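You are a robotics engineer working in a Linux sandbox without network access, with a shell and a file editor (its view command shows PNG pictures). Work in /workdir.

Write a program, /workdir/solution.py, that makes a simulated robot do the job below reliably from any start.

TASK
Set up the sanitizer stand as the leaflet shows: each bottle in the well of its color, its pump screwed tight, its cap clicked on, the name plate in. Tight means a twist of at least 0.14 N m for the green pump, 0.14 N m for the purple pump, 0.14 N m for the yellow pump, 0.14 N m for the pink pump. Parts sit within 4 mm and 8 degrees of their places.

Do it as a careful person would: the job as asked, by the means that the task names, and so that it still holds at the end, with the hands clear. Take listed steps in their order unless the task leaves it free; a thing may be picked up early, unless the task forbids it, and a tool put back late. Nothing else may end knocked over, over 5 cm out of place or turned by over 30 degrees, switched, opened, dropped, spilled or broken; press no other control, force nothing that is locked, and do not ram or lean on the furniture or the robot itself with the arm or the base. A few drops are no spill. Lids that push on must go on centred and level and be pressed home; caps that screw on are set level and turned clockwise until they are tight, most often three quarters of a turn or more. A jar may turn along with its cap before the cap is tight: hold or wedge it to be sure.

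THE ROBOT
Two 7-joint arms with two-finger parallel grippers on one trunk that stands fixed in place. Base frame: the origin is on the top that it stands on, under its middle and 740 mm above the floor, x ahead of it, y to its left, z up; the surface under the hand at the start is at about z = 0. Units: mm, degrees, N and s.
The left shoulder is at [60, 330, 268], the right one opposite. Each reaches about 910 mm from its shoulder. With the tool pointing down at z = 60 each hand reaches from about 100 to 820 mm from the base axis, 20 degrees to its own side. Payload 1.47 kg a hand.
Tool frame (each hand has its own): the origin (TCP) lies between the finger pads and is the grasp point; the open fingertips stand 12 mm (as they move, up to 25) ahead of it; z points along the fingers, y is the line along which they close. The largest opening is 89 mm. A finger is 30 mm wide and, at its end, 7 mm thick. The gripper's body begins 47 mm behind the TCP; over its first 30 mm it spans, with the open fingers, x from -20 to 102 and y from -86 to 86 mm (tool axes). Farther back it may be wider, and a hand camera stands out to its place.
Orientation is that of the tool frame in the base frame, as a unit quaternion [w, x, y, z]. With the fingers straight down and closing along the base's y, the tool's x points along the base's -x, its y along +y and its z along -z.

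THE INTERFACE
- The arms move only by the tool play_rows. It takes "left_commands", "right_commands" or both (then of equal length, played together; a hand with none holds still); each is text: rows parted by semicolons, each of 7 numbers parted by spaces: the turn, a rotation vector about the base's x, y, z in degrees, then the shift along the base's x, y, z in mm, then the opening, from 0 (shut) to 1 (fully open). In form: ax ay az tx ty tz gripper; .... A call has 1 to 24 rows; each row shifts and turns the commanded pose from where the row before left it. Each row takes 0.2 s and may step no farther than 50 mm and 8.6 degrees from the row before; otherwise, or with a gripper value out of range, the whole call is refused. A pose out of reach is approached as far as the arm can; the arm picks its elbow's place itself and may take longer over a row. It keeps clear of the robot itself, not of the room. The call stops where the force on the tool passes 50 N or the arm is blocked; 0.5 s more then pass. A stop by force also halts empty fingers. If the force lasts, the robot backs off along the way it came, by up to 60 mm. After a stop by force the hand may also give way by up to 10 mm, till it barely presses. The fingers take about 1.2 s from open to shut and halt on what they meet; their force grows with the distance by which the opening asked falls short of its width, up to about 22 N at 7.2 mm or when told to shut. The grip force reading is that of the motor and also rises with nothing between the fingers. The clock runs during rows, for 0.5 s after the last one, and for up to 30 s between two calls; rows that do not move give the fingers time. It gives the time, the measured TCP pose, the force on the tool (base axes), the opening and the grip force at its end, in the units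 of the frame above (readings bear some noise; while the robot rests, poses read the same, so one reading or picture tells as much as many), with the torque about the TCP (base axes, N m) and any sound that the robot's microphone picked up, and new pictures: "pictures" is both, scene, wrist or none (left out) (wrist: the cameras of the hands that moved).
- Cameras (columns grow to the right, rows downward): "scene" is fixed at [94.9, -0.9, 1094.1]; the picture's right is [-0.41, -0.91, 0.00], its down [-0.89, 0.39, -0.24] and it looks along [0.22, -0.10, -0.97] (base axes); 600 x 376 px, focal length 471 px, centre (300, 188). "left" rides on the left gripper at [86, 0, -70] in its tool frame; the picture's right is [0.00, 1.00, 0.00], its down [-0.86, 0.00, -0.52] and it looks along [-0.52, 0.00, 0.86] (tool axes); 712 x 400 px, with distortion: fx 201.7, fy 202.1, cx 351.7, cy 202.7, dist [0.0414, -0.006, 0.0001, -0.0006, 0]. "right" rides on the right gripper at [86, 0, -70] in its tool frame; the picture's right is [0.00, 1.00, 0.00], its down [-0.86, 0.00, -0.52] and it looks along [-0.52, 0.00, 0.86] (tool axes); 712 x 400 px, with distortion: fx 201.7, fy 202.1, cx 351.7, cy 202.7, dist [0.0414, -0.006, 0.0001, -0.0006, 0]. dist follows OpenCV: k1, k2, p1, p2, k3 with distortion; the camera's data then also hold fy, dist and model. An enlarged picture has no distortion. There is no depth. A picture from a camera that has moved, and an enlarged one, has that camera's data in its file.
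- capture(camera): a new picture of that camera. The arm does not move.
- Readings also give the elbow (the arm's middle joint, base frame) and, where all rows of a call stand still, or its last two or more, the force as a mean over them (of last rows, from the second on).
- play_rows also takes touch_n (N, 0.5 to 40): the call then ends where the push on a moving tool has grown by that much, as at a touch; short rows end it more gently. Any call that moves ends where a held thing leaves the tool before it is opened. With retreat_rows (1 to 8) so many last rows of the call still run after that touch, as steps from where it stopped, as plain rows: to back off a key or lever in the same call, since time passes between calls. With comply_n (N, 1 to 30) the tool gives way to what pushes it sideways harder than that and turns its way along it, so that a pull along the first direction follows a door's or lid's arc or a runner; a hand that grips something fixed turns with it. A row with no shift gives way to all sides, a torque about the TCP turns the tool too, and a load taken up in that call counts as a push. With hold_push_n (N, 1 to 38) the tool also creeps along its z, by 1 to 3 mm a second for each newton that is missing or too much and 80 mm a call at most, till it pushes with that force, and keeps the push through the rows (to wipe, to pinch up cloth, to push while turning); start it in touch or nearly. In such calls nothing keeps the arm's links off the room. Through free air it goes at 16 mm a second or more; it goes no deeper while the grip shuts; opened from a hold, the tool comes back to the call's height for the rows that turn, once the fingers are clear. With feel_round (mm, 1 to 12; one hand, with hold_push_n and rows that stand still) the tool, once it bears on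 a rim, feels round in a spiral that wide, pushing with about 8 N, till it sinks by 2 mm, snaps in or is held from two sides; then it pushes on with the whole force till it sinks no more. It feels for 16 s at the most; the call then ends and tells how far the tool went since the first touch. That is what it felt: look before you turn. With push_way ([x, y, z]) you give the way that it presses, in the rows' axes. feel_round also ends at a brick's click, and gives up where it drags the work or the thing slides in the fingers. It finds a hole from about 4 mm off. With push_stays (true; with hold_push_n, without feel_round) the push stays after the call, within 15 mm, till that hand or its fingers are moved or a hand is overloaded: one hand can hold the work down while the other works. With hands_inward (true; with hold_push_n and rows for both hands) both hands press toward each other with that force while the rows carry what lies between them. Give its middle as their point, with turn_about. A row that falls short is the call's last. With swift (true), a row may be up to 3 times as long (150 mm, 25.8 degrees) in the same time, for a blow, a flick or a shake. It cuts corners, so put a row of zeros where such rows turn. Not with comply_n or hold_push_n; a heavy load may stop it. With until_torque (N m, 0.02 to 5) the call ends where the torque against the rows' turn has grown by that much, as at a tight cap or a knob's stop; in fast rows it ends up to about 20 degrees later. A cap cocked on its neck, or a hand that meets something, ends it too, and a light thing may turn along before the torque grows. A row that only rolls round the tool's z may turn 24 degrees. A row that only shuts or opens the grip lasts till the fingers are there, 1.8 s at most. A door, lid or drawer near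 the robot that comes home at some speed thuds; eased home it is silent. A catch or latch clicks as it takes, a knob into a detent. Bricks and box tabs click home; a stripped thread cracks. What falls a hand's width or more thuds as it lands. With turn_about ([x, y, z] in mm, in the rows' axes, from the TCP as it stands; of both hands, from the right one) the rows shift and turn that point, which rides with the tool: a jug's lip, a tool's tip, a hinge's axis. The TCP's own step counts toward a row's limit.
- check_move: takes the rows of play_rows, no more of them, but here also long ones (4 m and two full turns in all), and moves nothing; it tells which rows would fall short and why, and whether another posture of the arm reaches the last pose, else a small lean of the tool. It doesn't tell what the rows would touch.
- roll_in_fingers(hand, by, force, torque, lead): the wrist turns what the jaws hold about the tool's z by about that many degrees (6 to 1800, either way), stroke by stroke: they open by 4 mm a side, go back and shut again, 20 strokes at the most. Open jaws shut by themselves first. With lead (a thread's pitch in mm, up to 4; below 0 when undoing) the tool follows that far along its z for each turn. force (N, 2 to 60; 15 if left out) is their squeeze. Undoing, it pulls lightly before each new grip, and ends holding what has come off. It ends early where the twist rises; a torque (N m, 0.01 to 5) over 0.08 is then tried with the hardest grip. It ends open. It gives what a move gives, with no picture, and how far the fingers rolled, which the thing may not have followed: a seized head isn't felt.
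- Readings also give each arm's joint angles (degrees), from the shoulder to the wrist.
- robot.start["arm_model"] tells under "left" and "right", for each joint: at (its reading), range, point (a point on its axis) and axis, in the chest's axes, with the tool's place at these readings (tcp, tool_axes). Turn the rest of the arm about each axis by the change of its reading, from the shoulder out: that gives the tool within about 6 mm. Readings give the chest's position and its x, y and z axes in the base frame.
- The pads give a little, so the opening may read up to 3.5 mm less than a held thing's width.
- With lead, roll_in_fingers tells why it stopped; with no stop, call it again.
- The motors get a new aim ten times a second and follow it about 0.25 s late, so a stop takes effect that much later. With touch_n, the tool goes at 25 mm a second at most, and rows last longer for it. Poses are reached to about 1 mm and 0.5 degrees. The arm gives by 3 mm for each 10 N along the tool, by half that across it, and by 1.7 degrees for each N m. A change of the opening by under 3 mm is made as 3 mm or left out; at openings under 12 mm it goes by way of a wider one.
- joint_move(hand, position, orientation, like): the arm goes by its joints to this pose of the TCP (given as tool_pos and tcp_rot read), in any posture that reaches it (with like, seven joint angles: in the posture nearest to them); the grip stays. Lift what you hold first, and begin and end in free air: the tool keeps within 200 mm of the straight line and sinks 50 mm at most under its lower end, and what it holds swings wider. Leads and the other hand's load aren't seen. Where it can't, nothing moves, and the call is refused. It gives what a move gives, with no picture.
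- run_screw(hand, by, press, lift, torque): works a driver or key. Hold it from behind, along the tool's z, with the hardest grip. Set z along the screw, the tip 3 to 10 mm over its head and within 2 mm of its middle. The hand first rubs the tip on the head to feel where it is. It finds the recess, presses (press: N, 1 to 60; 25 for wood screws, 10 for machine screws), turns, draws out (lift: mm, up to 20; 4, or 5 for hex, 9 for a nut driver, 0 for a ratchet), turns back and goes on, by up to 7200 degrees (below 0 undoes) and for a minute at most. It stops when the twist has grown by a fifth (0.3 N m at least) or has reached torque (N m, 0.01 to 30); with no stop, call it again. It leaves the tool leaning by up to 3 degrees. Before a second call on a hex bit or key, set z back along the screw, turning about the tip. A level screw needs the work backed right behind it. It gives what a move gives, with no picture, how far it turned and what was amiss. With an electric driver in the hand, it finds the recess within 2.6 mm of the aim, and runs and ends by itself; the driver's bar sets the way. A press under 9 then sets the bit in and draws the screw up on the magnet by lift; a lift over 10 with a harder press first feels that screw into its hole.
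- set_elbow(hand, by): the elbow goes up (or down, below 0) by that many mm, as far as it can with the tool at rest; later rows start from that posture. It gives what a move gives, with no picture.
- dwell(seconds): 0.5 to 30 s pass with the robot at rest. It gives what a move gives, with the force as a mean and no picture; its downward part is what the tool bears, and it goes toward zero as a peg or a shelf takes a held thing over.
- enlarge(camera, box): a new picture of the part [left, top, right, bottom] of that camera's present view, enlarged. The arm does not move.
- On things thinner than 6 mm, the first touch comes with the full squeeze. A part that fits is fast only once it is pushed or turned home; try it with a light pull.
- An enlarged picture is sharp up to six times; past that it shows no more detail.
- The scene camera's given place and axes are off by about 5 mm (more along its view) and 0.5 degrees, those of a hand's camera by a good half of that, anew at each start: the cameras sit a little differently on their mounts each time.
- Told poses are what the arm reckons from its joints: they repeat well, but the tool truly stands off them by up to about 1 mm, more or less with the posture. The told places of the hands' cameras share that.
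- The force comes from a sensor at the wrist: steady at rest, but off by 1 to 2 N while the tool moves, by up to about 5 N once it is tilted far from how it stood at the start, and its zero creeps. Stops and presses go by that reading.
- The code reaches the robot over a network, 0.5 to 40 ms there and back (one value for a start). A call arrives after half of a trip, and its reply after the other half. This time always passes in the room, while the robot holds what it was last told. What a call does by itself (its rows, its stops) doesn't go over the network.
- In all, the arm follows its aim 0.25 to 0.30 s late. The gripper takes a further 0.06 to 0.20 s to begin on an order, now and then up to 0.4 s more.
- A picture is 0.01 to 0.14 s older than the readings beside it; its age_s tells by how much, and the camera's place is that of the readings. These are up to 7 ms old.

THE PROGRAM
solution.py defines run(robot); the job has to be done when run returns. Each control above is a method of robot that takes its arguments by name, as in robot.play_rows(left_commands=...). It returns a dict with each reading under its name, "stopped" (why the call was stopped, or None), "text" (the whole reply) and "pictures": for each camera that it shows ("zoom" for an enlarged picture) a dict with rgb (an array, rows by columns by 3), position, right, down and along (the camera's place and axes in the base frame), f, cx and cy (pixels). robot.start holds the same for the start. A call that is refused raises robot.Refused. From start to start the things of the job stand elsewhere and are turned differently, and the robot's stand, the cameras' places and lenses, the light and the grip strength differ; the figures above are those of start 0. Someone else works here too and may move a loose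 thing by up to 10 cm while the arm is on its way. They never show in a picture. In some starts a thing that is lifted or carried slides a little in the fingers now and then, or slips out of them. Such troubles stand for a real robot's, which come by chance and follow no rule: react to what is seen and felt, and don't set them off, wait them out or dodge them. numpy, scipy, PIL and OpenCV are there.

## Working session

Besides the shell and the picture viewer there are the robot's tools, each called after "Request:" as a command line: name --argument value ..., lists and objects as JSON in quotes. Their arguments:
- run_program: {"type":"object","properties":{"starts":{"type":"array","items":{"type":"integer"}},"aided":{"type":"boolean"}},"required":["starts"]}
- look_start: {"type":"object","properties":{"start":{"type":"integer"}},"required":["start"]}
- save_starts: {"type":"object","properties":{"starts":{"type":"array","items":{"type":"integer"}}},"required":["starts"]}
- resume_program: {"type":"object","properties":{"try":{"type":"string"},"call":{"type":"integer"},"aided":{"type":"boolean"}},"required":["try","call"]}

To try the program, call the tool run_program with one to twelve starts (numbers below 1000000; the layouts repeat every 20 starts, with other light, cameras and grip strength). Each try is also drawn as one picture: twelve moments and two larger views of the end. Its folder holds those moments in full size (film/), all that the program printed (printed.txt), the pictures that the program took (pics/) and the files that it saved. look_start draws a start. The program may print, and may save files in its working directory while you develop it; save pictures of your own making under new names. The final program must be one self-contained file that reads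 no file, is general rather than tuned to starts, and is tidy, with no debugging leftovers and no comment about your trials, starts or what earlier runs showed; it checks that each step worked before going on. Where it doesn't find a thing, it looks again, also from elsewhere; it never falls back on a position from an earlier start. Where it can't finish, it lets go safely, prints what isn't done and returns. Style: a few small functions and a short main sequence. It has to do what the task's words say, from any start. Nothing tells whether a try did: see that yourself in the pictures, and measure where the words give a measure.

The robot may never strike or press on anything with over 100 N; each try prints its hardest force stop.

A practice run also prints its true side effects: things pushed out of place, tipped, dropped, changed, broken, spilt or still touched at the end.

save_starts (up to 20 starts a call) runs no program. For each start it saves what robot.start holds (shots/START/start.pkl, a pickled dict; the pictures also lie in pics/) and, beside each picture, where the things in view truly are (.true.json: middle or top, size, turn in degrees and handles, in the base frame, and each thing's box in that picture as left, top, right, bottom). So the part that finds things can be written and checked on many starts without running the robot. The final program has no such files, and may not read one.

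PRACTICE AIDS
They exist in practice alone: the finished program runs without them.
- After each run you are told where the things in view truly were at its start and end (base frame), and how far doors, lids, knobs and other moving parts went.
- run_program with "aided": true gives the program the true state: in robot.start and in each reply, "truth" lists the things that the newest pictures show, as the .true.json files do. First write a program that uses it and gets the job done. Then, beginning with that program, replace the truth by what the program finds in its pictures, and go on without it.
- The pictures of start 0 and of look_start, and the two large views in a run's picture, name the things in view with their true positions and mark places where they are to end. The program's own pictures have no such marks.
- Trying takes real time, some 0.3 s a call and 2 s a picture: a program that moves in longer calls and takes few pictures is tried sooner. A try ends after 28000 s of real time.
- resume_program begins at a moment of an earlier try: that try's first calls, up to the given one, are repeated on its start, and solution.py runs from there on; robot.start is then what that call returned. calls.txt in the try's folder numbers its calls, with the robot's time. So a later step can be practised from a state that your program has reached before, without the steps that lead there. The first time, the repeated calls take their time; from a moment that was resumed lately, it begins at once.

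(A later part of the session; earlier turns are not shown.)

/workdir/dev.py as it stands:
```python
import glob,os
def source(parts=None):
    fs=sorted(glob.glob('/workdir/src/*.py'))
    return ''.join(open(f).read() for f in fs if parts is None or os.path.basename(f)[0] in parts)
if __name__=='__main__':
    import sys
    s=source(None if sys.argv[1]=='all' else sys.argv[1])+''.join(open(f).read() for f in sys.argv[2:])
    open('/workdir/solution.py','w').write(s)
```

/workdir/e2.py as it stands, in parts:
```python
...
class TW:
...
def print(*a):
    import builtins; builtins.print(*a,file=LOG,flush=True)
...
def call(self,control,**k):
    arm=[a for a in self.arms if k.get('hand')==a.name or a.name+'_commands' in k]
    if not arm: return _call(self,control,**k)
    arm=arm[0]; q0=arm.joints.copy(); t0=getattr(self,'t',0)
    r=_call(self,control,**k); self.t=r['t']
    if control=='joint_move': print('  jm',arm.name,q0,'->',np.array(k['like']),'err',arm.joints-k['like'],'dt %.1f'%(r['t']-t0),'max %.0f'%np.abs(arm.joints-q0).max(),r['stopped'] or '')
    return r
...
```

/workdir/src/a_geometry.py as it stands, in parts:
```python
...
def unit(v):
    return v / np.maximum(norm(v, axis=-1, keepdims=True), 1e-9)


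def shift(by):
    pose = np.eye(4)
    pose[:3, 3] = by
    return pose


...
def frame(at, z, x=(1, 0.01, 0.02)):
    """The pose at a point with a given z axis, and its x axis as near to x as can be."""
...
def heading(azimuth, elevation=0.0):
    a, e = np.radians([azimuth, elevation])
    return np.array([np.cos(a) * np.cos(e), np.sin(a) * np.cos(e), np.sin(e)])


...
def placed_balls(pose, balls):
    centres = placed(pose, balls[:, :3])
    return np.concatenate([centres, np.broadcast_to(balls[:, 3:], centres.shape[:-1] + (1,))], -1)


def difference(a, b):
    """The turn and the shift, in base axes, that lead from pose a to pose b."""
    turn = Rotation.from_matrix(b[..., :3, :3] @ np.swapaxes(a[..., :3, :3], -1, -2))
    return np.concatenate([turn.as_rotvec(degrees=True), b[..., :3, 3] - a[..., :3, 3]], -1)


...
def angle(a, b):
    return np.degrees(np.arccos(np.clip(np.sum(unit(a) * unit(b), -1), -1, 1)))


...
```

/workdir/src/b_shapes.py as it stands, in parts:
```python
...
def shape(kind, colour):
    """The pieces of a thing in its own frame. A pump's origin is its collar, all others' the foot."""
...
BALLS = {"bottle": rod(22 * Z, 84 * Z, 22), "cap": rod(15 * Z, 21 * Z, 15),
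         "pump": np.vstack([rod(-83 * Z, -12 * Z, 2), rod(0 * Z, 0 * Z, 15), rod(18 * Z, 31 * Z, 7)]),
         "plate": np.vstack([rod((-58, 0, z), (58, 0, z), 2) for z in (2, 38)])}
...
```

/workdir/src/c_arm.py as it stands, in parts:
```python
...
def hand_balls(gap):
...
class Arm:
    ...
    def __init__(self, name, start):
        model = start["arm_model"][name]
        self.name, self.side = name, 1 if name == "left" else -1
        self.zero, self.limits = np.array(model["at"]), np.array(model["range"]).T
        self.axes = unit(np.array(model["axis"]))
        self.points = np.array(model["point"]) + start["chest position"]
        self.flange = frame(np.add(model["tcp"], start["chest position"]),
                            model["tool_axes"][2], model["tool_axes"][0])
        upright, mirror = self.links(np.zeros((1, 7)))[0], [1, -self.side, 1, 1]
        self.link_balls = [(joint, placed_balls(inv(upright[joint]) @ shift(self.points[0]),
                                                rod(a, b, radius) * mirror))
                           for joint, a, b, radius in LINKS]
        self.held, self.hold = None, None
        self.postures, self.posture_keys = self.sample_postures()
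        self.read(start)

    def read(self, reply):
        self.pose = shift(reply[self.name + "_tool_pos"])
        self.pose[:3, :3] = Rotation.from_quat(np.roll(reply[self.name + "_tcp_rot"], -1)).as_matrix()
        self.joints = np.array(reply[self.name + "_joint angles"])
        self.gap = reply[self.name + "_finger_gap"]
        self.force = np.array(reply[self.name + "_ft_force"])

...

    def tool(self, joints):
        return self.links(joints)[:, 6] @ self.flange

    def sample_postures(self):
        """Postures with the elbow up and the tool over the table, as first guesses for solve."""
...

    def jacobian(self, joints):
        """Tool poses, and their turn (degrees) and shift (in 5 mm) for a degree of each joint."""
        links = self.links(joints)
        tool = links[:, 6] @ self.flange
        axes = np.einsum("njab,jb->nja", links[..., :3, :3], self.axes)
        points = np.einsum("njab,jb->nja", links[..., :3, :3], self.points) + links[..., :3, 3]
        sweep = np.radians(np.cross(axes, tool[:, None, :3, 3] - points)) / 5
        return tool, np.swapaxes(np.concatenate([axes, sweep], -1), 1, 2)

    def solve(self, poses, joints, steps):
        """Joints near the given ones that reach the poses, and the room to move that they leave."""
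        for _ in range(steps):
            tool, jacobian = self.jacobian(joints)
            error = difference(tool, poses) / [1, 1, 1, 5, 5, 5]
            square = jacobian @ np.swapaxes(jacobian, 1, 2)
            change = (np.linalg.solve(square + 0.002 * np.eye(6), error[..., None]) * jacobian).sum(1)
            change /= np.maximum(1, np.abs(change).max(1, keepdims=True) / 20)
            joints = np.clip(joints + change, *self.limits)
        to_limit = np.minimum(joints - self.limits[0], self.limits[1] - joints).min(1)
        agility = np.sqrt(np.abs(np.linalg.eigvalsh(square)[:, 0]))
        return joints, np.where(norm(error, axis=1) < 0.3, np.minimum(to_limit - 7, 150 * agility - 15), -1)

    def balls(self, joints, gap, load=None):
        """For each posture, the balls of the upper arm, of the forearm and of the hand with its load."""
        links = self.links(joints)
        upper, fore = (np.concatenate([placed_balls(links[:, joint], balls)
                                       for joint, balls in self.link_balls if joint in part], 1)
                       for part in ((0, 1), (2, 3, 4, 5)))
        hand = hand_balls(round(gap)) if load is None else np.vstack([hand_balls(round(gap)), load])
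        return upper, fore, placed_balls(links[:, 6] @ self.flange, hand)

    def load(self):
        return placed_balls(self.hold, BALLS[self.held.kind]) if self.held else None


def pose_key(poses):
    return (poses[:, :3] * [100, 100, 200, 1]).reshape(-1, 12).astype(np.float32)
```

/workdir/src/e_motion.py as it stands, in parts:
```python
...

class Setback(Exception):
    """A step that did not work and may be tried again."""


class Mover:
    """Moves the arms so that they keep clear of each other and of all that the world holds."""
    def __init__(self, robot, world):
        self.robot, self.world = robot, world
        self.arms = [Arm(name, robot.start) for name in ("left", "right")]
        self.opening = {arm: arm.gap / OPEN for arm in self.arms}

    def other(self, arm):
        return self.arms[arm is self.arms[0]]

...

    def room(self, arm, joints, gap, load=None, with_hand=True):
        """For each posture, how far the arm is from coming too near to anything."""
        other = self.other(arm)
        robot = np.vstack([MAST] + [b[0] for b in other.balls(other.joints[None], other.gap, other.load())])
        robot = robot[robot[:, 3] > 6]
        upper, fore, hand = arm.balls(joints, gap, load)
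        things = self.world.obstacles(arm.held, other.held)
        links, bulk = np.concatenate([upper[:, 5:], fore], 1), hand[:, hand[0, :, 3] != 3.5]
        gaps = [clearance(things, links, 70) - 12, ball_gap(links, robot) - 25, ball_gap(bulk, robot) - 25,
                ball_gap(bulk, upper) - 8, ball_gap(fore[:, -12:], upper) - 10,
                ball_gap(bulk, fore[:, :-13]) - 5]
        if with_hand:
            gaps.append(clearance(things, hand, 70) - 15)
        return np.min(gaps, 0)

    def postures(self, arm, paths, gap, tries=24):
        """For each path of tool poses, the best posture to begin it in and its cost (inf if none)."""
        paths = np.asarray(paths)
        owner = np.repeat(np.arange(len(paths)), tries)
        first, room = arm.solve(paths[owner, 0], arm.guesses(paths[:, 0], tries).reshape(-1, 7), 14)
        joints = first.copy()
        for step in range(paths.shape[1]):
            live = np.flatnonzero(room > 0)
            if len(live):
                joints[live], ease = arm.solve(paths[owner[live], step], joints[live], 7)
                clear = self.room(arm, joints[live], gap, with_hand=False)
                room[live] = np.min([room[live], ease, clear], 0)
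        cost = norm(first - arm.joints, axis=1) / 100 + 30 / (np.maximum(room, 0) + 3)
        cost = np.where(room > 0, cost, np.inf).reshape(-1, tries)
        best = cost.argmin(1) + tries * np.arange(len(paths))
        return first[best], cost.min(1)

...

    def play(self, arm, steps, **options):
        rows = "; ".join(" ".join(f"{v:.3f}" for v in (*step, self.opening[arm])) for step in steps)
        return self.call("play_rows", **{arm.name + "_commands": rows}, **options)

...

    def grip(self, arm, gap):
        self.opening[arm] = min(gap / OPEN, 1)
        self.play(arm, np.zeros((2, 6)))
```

```bash
cd /workdir/src; python3 - <<'E'
s=open('c_arm.py').read()
s=s.replace("        self.postures, self.posture_keys = self.sample_postures()\n","")
a=s.index("    def tool(self, joints)"); b=s.index("    def balls(self")
s=s[:a]+'''    def jacobian(self, joints):
        """Tool poses, their turn and shift (in 5 mm) for a degree of each joint, and the same
        for the elbow's height."""
        links = self.links(joints)
        tool = links[:, 6] @ self.flange
        axes = np.einsum("njab,jb->nja", links[..., :3, :3], self.axes)
        points = np.einsum("njab,jb->nja", links[..., :3, :3], self.points) + links[..., :3, 3]
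        sweep = np.radians(np.cross(axes, tool[:, None, :3, 3] - points)) / 5
        rise = np.radians(np.cross(axes, points[:, 3:4] - points))[..., 2] * (np.arange(7) < 3)
        return tool, np.swapaxes(np.concatenate([axes, sweep], -1), 1, 2), points[:, 3, 2], rise

    def follow(self, joints, poses):
        """The postures in which rows bring the tool to the poses, and how freely it can move on."""
        for _ in range(2):
            tool, jacobian, _, _ = self.jacobian(joints)
            error = difference(tool, poses) / [1, 1, 1, 5, 5, 5]
            joints = joints + np.clip(least_motion(jacobian, error), -40, 40)
        to_limit = np.minimum(joints - self.limits[0], self.limits[1] - joints).min(1)
        stiffness = np.trace(inv(jacobian @ np.swapaxes(jacobian, 1, 2) + 1e-6 * np.eye(6)), 0, 1, 2)
        ease = np.minimum(to_limit - 7, 150 / np.sqrt(stiffness) - 18)
        return joints, np.where(norm(error, axis=1) < 6, ease, -1)

    def lift_elbow(self, joints, rise, steps=10):
        """The postures that raising the elbow passes, and whether it ends where it should."""
        tool, _, height, _ = self.jacobian(joints)
        goal, passed, sure = height + rise, [], np.ones(len(joints), bool)
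        for _ in range(steps):
            now, jacobian, height, slope = self.jacobian(joints)
            slope = slope - least_motion(jacobian, np.einsum("nij,nj->ni", jacobian, slope))
            steep = norm(slope, axis=1)
            sure &= steep > 0.15
            joints = (joints + unit(slope) * np.clip((goal - height) / (steep + 1e-6), -8, 8)[:, None]
                      + least_motion(jacobian, difference(now, tool) / [1, 1, 1, 5, 5, 5]))
            passed.append(joints)
        return passed, (rise == 0) | sure & (np.abs(goal - height) < 2)

'''+s[b:]
a=s.index("def pose_key")
s=s[:a].rstrip()+'''

    def coordinates(self, poses):
        """Poses as distance, azimuth and height from the shoulder, the tool's lean and its roll."""
        x, y, z = (poses[:, :3, 3] - self.points[0]).T
        lean = unit(np.cross(-Z, poses[:, :3, 2])) * angle(-Z, poses[:, :3, 2])[:, None]
        side = Rotation.from_rotvec(-lean, degrees=True).apply(poses[:, :3, 0].copy())
        return np.column_stack([np.hypot(x, y), np.degrees(np.arctan2(y, x)), z, lean[:, :2],
                                np.degrees(np.arctan2(side[:, 1], side[:, 0]))])

    def poses(self, coordinates):
        """The converse of coordinates."""
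        distance, azimuth, z, lean_x, lean_y, roll = coordinates.T
        turn = (Rotation.from_rotvec(np.column_stack([lean_x, lean_y, 0 * z]), degrees=True)
                * Rotation.from_rotvec(roll[:, None] * Z, degrees=True))
        poses, azimuth = np.tile(np.eye(4), (len(z), 1, 1)), np.radians(azimuth)
        poses[:, :3, :3] = turn.as_matrix() * [1, -1, -1]
        poses[:, :3, 3] = np.column_stack([distance * np.cos(azimuth), distance * np.sin(azimuth), z])
        return shift(self.points[0]) @ poses


def least_motion(jacobian, change):
    square = jacobian @ np.swapaxes(jacobian, 1, 2) + 1e-4 * np.eye(6)
    return (np.linalg.solve(square, change[..., None]) * jacobian).sum(1)


'''
open('c_arm.py','w').write(s)
s=open('e_motion.py').read()
a=s.index("    def postures("); b=s.index("    def play(")
s=s[:a]+'''    def propose(self, arm, goals, daring):
        """Ways to the goals: four knots each, and how far the elbow rises at each knot."""
        count, here = len(goals), arm.coordinates(arm.pose[None])
        way = arm.coordinates(goals) - here
        way[:, 5] = way[:, 5] % 360 - 360 * (np.arange(count) % 2)
        knots = here + way[:, None] * np.linspace(0, 1, 4)[:, None]
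        bold = daring * self.rng.uniform(0, 1, (count, 1, 1))
        detour = self.rng.normal(0, [90, 35, 60, 20, 20, 30], (count, 2, 6))
        detour[:, :, 2] = np.abs(detour[:, :1, 2]) * 1.5
        knots[:, 1:3] += bold * detour
        rises = self.rng.choice([-110, -60, -30, -12, 12, 30, 60, 110], (count, 4))
        return knots, rises * (self.rng.uniform(0, 1, (count, 4)) < 0.55 * np.sqrt(daring))

    def rehearse(self, arm, knots, rises):
        """The postures along each way, and the least freedom to move that they leave."""
        joints, ease, passed = np.tile(arm.joints, (len(knots), 1)), np.full(len(knots), 40.0), []
        slack = max(0, 1 - arm.follow(joints[:1], arm.pose[None])[1][0])
        steps = int(np.abs(np.diff(knots, axis=1) / [40, 7, 40, 12, 12, 16]).max()) + 1
        for knot in range(4):
            some = np.flatnonzero(rises[:, knot] * (ease > 0))
            if len(some):
                stages, sure = arm.lift_elbow(joints[some], rises[some, knot])
                ease[some[~sure]] = -1
                for stage in stages[1::2]:
                    joints[some] = stage
                    passed.append(joints.copy())
            for point in np.linspace(knots[:, knot], knots[:, min(knot + 1, 3)], steps + 1 if knot < 3 else 1):
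                live = np.flatnonzero(ease > 0)
                if len(live):
                    joints[live], now = arm.follow(joints[live], arm.poses(point[live]))
                    ease[live] = np.minimum(ease[live], now + slack)
                passed.append(joints.copy())
        return np.stack(passed, 1), ease

    def room_to_work(self, arm, joints, paths):
        """The least room that the arm has as it follows each path of tool poses."""
        room, joints = np.full(len(joints), 40.0), joints.copy()
        for step in range(paths.shape[1]):
            live = np.flatnonzero(room > 0)
            if len(live):
                joints[live], ease = arm.follow(joints[live], paths[live, step])
                room[live] = np.min([room[live], ease, self.room(arm, joints[live], step == 0)], 0)
        return room

    def plan(self, arm, paths, costs=0.0, efforts=(0, 0.3, 1, 1)):
        """The best way to the beginning of one of the paths, such that the arm can follow it."""
        paths, costs, best = np.asarray(paths), np.zeros(len(paths)) + costs, None
        floor = min(0, self.room(arm, arm.joints[None])[0] - 1)
        for daring in efforts:
            choices = np.repeat(np.arange(len(paths)), 2 * (max(1, 200 // len(paths)) if daring else 1))
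            knots, rises = self.propose(arm, paths[choices, 0], daring)
            passed, ease = self.rehearse(arm, knots, rises)
            live = np.flatnonzero(ease > 0)
            room = self.room_to_work(arm, passed[live, -1], paths[choices[live]])
            live, tight = live[room > 0], 30 / (room[room > 0] + 2)
            cost = (costs[choices[live]] + tight + 10 / (ease[live] + 2) + (rises[live] != 0).sum(1) / 4
                    + norm(np.diff(passed[live], axis=1), axis=2).sum(1) / 200)
            for rank in np.argsort(cost)[:40]:
                if best and cost[rank] > best.cost:
                    break
                i = live[rank]
                spare = self.room(arm, passed[i]).min() - floor
                if spare > 0 and not (best and cost[rank] + 4 / (spare + 2) > best.cost):
                    best = Plan(cost[rank] + 4 / (spare + 2), choices[i], knots[i], rises[i], tight[rank])
                    if spare > 15:
                        break
            if best and best.tightness < 2 + 3 * daring and costs[best.choice] < costs.min() + 1 + 3 * daring:
                break
        return best

    def travel(self, arm, paths, costs=0.0, plan=None):
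        """Takes the tool to the beginning of the best of the paths, and tells which that is."""
        for _ in range(5):
            plan = plan or self.plan(arm, paths, costs)
            if not plan:
                break
            if self.carry_out(arm, plan):
                return plan.choice
            plan = None
        raise Setback(f"the {arm.name} arm has no free way")

    def carry_out(self, arm, plan):
        """Plays a plan. Gives up where the elbow does not go as rehearsed."""
        way = []
        for knot, rise in enumerate(plan.rises):
            if rise:
                self.sweep(arm, way)
                way, expected = [], arm.lift_elbow(arm.joints[None], np.array([rise]))[0][-1]
                self.call("set_elbow", hand=arm.name, by=float(rise + np.sign(rise) * ELBOW_PLAY))
                if np.abs(arm.joints - expected).max() > 6:
                    return False
            way += list(arm.poses(np.linspace(plan.knots[knot], plan.knots[min(knot + 1, 3)], 150)))
        self.sweep(arm, way)
        return True

    def sweep(self, arm, way):
        """Plays a closely spaced way of tool poses, in the longest rows that are allowed."""
        poses = [arm.pose]
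        for pose, following in zip(way, way[1:]):
            step = inv(poses[-1]) @ following
            if norm(step[:3, 3]) > 40 or np.trace(step) < 2 + 2 * np.cos(np.radians(8.4)):
                poses.append(pose)
        steps = [difference(a, b) for a, b in zip(poses, poses[1:] + way[-1:])]
        if len(steps) > 1 or steps and norm(steps[0]) > 1:
            stopped = self.play(arm, steps)["stopped"]
            if stopped:
                raise Setback(stopped)

    def play(self, arm, steps, **options):
        for done in range(0, len(steps), 24):
            rows = [" ".join(f"{v:.3f}" for v in (*step, self.opening[arm])) for step in steps[done:done + 24]]
            reply = self.call("play_rows", **{arm.name + "_commands": "; ".join(rows)}, **options)
            if reply["stopped"]:
                break
        return reply

    def glide(self, arm, pose, pace=25.0, **options):
        """Moves the tool straight to a pose, by pace mm a row. Tells why it stopped short, if it did."""
        change = difference(arm.pose, pose)
        count = int(max(norm(change[:3]) / 7, norm(change[3:]) / pace)) + 1
        return self.play(arm, [change / count] * count, **options)["stopped"]

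'''+s[s.index("    def grip("):]
s=s.replace('''def room(self, arm, joints, gap, load=None, with_hand=True):''','''def room(self, arm, joints, with_hand=True):''').replace("arm.balls(joints, gap, load)","arm.balls(joints)").replace("other.balls(other.joints[None], other.gap, other.load())","other.balls(other.joints[None])")
s=s.replace('''

class Setback''','''
ELBOW_PLAY = 4.5
Plan = namedtuple("Plan", "cost choice knots rises tightness")


class Setback''').replace("for arm in self.arms}\n","for arm in self.arms}\n        self.rng = np.random.default_rng(0)\n")
s=s.replace("hand[:, hand[0, :, 3] != 3.5]","hand[:, ::2]").replace("        robot = robot[robot[:, 3] > 6]\n","        robot = robot[robot[:, 3] > 6]\n")
open('e_motion.py','w').write(s)
s=open('c_arm.py').read()
s=s.replace("def balls(self, joints, gap, load=None):","def balls(self, joints):").replace('''        hand = hand_balls(round(gap)) if load is None else np.vstack([hand_balls(round(gap)), load])
''','''        hand = hand_balls(round(self.gap))
        if self.held:
            hand = np.vstack([hand, placed_balls(self.hold, BALLS[self.held.kind])])
''').replace('''    def load(self):
        return placed_balls(self.hold, BALLS[self.held.kind]) if self.held else None

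''','')
open('c_arm.py','w').write(s)
s=open('e_motion.py').read().replace("hand[:, ::2]","hand[:, hand[0, :, 3] > 6]"); open('e_motion.py','w').write(s)
E
cd ..; cat > fake.py <<'E'
# kinematic stand-in for the robot, for offline planner tests
import sys,glob,json,pickle,time; sys.path.insert(0,'/workdir')
import numpy as np
def truth(s):
    th={}
    for f in glob.glob(f'/workdir/shots/{s%20}/pics/*.true.json'):
        for t in json.load(open(f))['things']: th[t['name'],t['size'][2]]=t
    return list(th.values())
class Fake:
    class Refused(Exception): pass
    def __init__(s,n,G):
        s.G=G; s.start=pickle.load(open(f'/workdir/shots/{n}/start.pkl','rb')); s.start['truth']=truth(n); s.arms={h:G['Arm'](h,s.start) for h in('left','right')}; s.t=0; s.n=0
    def reply(s):
        r={'stopped':None,'t':s.t,'text':''}; s.n+=1
        for h,a in s.arms.items():
            r[h+'_tool_pos']=a.pose[:3,3].copy(); r[h+'_tcp_rot']=np.roll(s.G['Rotation'].from_matrix(a.pose[:3,:3]).as_quat(),1); r[h+'_joint angles']=a.joints.copy(); r[h+'_finger_gap']=a.gap; r[h+'_ft_force']=[0,0,0]; r[h+'_ft_torque']=[0,0,0]
        return r
    def play_rows(s,left_commands=None,right_commands=None,**k):
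        a=s.arms['left' if left_commands else 'right']
        for row in (left_commands or right_commands).split(';'):
            v=np.array(row.split(),float); assert np.linalg.norm(v[:3])<=8.6 or np.linalg.norm(v[3:6])<1e-6, v
            assert np.linalg.norm(v[3:6])<=50
            a.pose=s.G['moved'](a.pose,v[:6]); q,e=a.follow(a.joints[None],a.pose[None]); a.joints=q[0]; a.gap=v[6]*88.8; s.t+=.2
            if e[0]<-3: print('EASE',e,q)
        s.t+=.5; return s.reply()
    def set_elbow(s,hand,by):
        a=s.arms[hand]; a.joints=a.lift_elbow(a.joints[None],np.array([by-np.sign(by)*4.5]))[0][-1][0]; s.t+=1.2; return s.reply()
E
cat > /tmp/t1.py <<'E'
from fake import *
import dev; exec(dev.source('abce')); _p=print; exec(open('e2.py').read()); print=_p
for s in(16,2):
    r=Fake(s,globals()); w=TW(r.start['truth']); m=Mover(r,w); arm=m.arms[1]; rng=np.random.default_rng(0)
    m.travel(m.arms[0],[[frame((250,560,380),-Z,heading(a))] for a in range(0,360,45)])
    pts=[(183,-219),(209,-281),(300,200),(384,-288),(88,114),(200,-400),(126,-200),(480,-380),(300,50),(200,-300)]
    for p in pts:
        a=rng.uniform(0,360); z=unit(-Z+rng.normal(0,.2,3)); t0=time.time(); t=r.t; n=r.n
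        paths=[[frame((*p,h),z,heading(a+k)) for h in np.linspace(230,40,6)] for k in(0,180)]
        try: i=m.travel(arm,paths); print(p,i,arm.joints,'room',m.room_to_work(arm,arm.joints[None],np.array(paths)[[i]]),'%.1f s cpu %.1f sim'%(time.time()-t0,r.t-t),r.n-n)
        except Setback as e: print(p,e,int(a),z,time.time()-t0)
E
PYTHONPATH=. python3 /tmp/t1.py
```

```text
Traceback (most recent call last):
  File "/tmp/t1.py", line 2, in <module>
    import dev; exec(dev.source('abce')); _p=print; exec(open('e2.py').read()); print=_p
                ~~~~^^^^^^^^^^^^^^^^^^^^
  File "<string>", line 11, in <module>
ModuleNotFoundError: No module named 'cv2'
```

```bash
cd /workdir && ls && cat dev.py && cat src/a_geometry.py src/b_shapes.py
```

```text
__pycache__
dev.py
e1.py
e2.py
e3.py
e4.py
fake.py
mont.py
pics
rect.py
runs
shots
solution.py
src
start0
v
xlib.py
import glob,os
def source(parts=None):
    fs=sorted(glob.glob('/workdir/src/*.py'))
    return ''.join(open(f).read() for f in fs if parts is None or os.path.basename(f)[0] in parts)
if __name__=='__main__':
    import sys
    s=source(None if sys.argv[1]=='all' else sys.argv[1])+''.join(open(f).read() for f in sys.argv[2:])
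    open('/workdir/solution.py','w').write(s)
"""Sets up the sanitizer stand: bottles into their wells, then pumps, dust caps and the name plate.

The hand cameras locate each thing by fitting a model of its shape to their pictures. Grasps and
arm moves are planned against these models, and each step is checked by touch and by sight.
Lengths are in mm, angles in degrees; a pose is a 4 x 4 matrix in the base frame.
"""
import itertools
from collections import namedtuple
from functools import lru_cache

import cv2
import numpy as np
from numpy.linalg import inv, norm
from scipy import ndimage
from scipy.spatial.transform import Rotation

# ---------------------------------------------------------------- geometry

X, Y, Z = np.eye(3)


def unit(v):
    return v / np.maximum(norm(v, axis=-1, keepdims=True), 1e-9)


def shift(by):
    pose = np.eye(4)
    pose[:3, 3] = by
    return pose


def spin(rotation_vector):
    pose = np.eye(4)
    pose[:3, :3] = cv2.Rodrigues(np.radians(rotation_vector))[0]
    return pose


def frame(at, z, x=(1, 0.01, 0.02)):
    """The pose at a point with a given z axis, and its x axis as near to x as can be."""
    z = unit(np.asarray(z, float))
    y = unit(np.cross(z, x))
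    pose = shift(at)
    pose[:3, :3] = np.column_stack([np.cross(y, z), y, z])
    return pose


def heading(azimuth, elevation=0.0):
    a, e = np.radians([azimuth, elevation])
    return np.array([np.cos(a) * np.cos(e), np.sin(a) * np.cos(e), np.sin(e)])


def placed(pose, points):
    """Points carried by a pose, or by each of many poses."""
    return np.asarray(points) @ np.swapaxes(pose[..., :3, :3], -1, -2) + pose[..., None, :3, 3]


def placed_balls(pose, balls):
    centres = placed(pose, balls[:, :3])
    return np.concatenate([centres, np.broadcast_to(balls[:, 3:], centres.shape[:-1] + (1,))], -1)


def difference(a, b):
    """The turn and the shift, in base axes, that lead from pose a to pose b."""
    turn = Rotation.from_matrix(b[..., :3, :3] @ np.swapaxes(a[..., :3, :3], -1, -2))
    return np.concatenate([turn.as_rotvec(degrees=True), b[..., :3, 3] - a[..., :3, 3]], -1)


def moved(pose, change):
    """A pose turned about its own origin and shifted: the converse of difference."""
    result = spin(change[:3]) @ pose
    result[:3, 3] = pose[:3, 3] + change[3:]
    return result


def angle(a, b):
    return np.degrees(np.arccos(np.clip(np.sum(unit(a) * unit(b), -1), -1, 1)))


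def rod(a, b, radius):
    """Balls (x, y, z, radius) that fill a round rod."""
    count = int(np.ceil(norm(np.subtract(a, b)) / max(radius, 6))) + 1
    return np.column_stack([np.linspace(a, b, count), np.full(count, radius)])


def ring(z, radius, flat_x=0.0, flat_y=0.0):
    """A level circle, or a rectangle with round corners."""
    ways = np.array([heading(a) for a in np.arange(5.625, 360, 11.25)])
    return ways * radius + np.sign(ways) * [flat_x, flat_y, 0] + z * Z


WAYS = np.array([heading(a, e) for a in range(0, 360, 15) for e in (-45, 0, 45)] + [Z, -Z])
WAYS = WAYS.astype(np.float32)


class Piece:
    """A convex solid. Its tint tells how its outline shows in a picture, if it is to be fitted."""

    def __init__(self, corners, tint=None):
        self.corners, self.tint = np.vstack(corners).astype(float), tint
        self.low, self.high = self.corners.min(0), self.corners.max(0)
        self.reach = (self.corners @ WAYS.T).max(0).astype(np.float32)

    def distance(self, points):
        return (points.astype(np.float32) @ WAYS.T - self.reach).max(-1)

    def entry(self, eye, points, margin=0.0):
        """At what share of the way from the eye to each point the sight line enters, or inf."""
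        rate = (points - eye).astype(np.float32) @ WAYS.T + np.float32(1e-7)
        share = (self.reach + margin - WAYS @ eye).astype(np.float32) / rate
        enter = np.where(rate < 0, share, 0).max(1)
        return np.where(enter < np.where(rate > 0, share, np.inf).min(1), enter, np.inf)


def block(x, y, z, tint=None):
    return Piece(list(itertools.product(x, y, z)), tint)


def drum(bottom, top, radius, tint=None):
    return Piece([ring(bottom, radius), ring(top, radius)], tint)


# ---------------------------------------------------------------- the things

COLOURS = ("green", "purple", "yellow", "pink")
WELLS = dict(zip(COLOURS, (-96.0, -32.0, 32.0, 96.0)))
DECK, WELL_TOP, WELL_HALF = 14.0, 42.0, 27.5
SLOT_Y, SLOT_TOP = -51.0, 26.0
BOTTLE_TOP, CAP_TOP, PLATE_TOP = 106.0, 36.0, 40.0
TUBE_END, COLLAR_HALF, PUMP_TOP = -85.0, 9.0, 38.0


@lru_cache(maxsize=None)
def shape(kind, colour):
    """The pieces of a thing in its own frame. A pump's origin is its collar, all others' the foot."""
    if kind == "bottle":
        return [Piece([ring(0, 4, 18, 18), ring(80, 4, 18, 18), ring(93, 12.5)], colour),
                drum(93, BOTTLE_TOP, 12.5, colour)]
    if kind == "pump":
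        return [drum(-COLLAR_HALF, COLLAR_HALF, 16, colour), drum(COLLAR_HALF, 18, 12.3, "white"),
                drum(18, 27, 4.2), drum(27, PUMP_TOP, 7.5, "white"),
                drum(-21, -COLLAR_HALF, 5.5), drum(TUBE_END, -21, 2.1, "white")]
    if kind == "cap":
        return [drum(0, CAP_TOP, 15.5, colour)]
    if kind == "plate":
        return [block((-60, 60), (-2, 2), (0, PLATE_TOP), "dark")]
    if kind == "stand":
        wells = [block((x - WELL_HALF, x + WELL_HALF), (-WELL_HALF, WELL_HALF), (DECK, WELL_TOP), tint)
                 for tint, x in WELLS.items()]
        return wells + [block((-130, 130), (-61, 41), (0, DECK)),
                        block((-65, 65), (SLOT_Y - 6.5, SLOT_Y + 6.5), (DECK, SLOT_TOP))]
    if kind == "tray":
        return ([block((-135, 135), (-160, 160), (0, 4), "grey")]
                + [block((s * 131, s * 135), (-160, 160), (0, 10), "grey") for s in (-1, 1)]
                + [block((-135, 135), (s * 156, s * 160), (0, 10), "grey") for s in (-1, 1)])
    if kind == "rack":
        return (shape("tray", None) + [block((-122, 122), (12, 52), (83, 88))]
                + [block((s * 116, s * 122), (12, 52), (4, 83)) for s in (-1, 1)])
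    if kind == "leaflet":
        return [block((-210, 210), (0, 326), (-400, 0))]
    if kind == "wall":
        return [block((-2000, 2000), (-2000, 2000), (-500, 0))]
    return [drum(0, 75, 48), block((-112, 75), (-28, 28), (75, 116))] + [
        Piece([ring(0, 66) + [60, y, 0], ring(12, 66) + [60, y, 0]]) for y in (-330, 330)]


BALLS = {"bottle": rod(22 * Z, 84 * Z, 22), "cap": rod(15 * Z, 21 * Z, 15),
         "pump": np.vstack([rod(-83 * Z, -12 * Z, 2), rod(0 * Z, 0 * Z, 15), rod(18 * Z, 31 * Z, 7)]),
         "plate": np.vstack([rod((-58, 0, z), (58, 0, z), 2) for z in (2, 38)])}


class Thing:
    def __init__(self, kind, colour=None, pose=None):
        self.kind, self.colour, self.pose = kind, colour, pose
        self.pieces = shape(kind, colour)
        self.corners = np.vstack([piece.corners for piece in self.pieces])
        self.low, self.high = self.corners.min(0), self.corners.max(0)

    def __str__(self):
        return f"{self.colour} {self.kind}" if self.colour else self.kind

    def at(self, pose):
        return Thing(self.kind, self.colour, pose)


def clearance(things, balls, enough=40.0):
    """For each set of balls, the least distance to any of the things."""
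    flat = balls.reshape(-1, 4)
    reach = flat[:, 3] + enough
    for thing in things:
        local = placed(inv(thing.pose), flat[:, :3])
        rows = np.flatnonzero(box_distance(thing, local) < reach)
        for piece in thing.pieces if len(rows) else ():
            near = rows[box_distance(piece, local[rows]) < reach[rows]]
            reach[near] = np.minimum(reach[near], piece.distance(local[near]))
    return (reach - flat[:, 3]).reshape(balls.shape[:-1]).min(-1)


def box_distance(solid, points):
    x, y, z = np.maximum(solid.low - points, points - solid.high).T
    return np.maximum(np.maximum(x, y), z)


def ball_gap(a, b):
    """The least distance between two sets of balls."""
    p, q = a[..., :3], b[..., :3]
    square = (p ** 2).sum(-1)[..., None] + (q ** 2).sum(-1)[..., None, :] - 2 * p @ np.swapaxes(q, -1, -2)
    return (np.sqrt(np.abs(square)) - a[..., 3:] - b[..., None, :, 3]).min((-1, -2))
```

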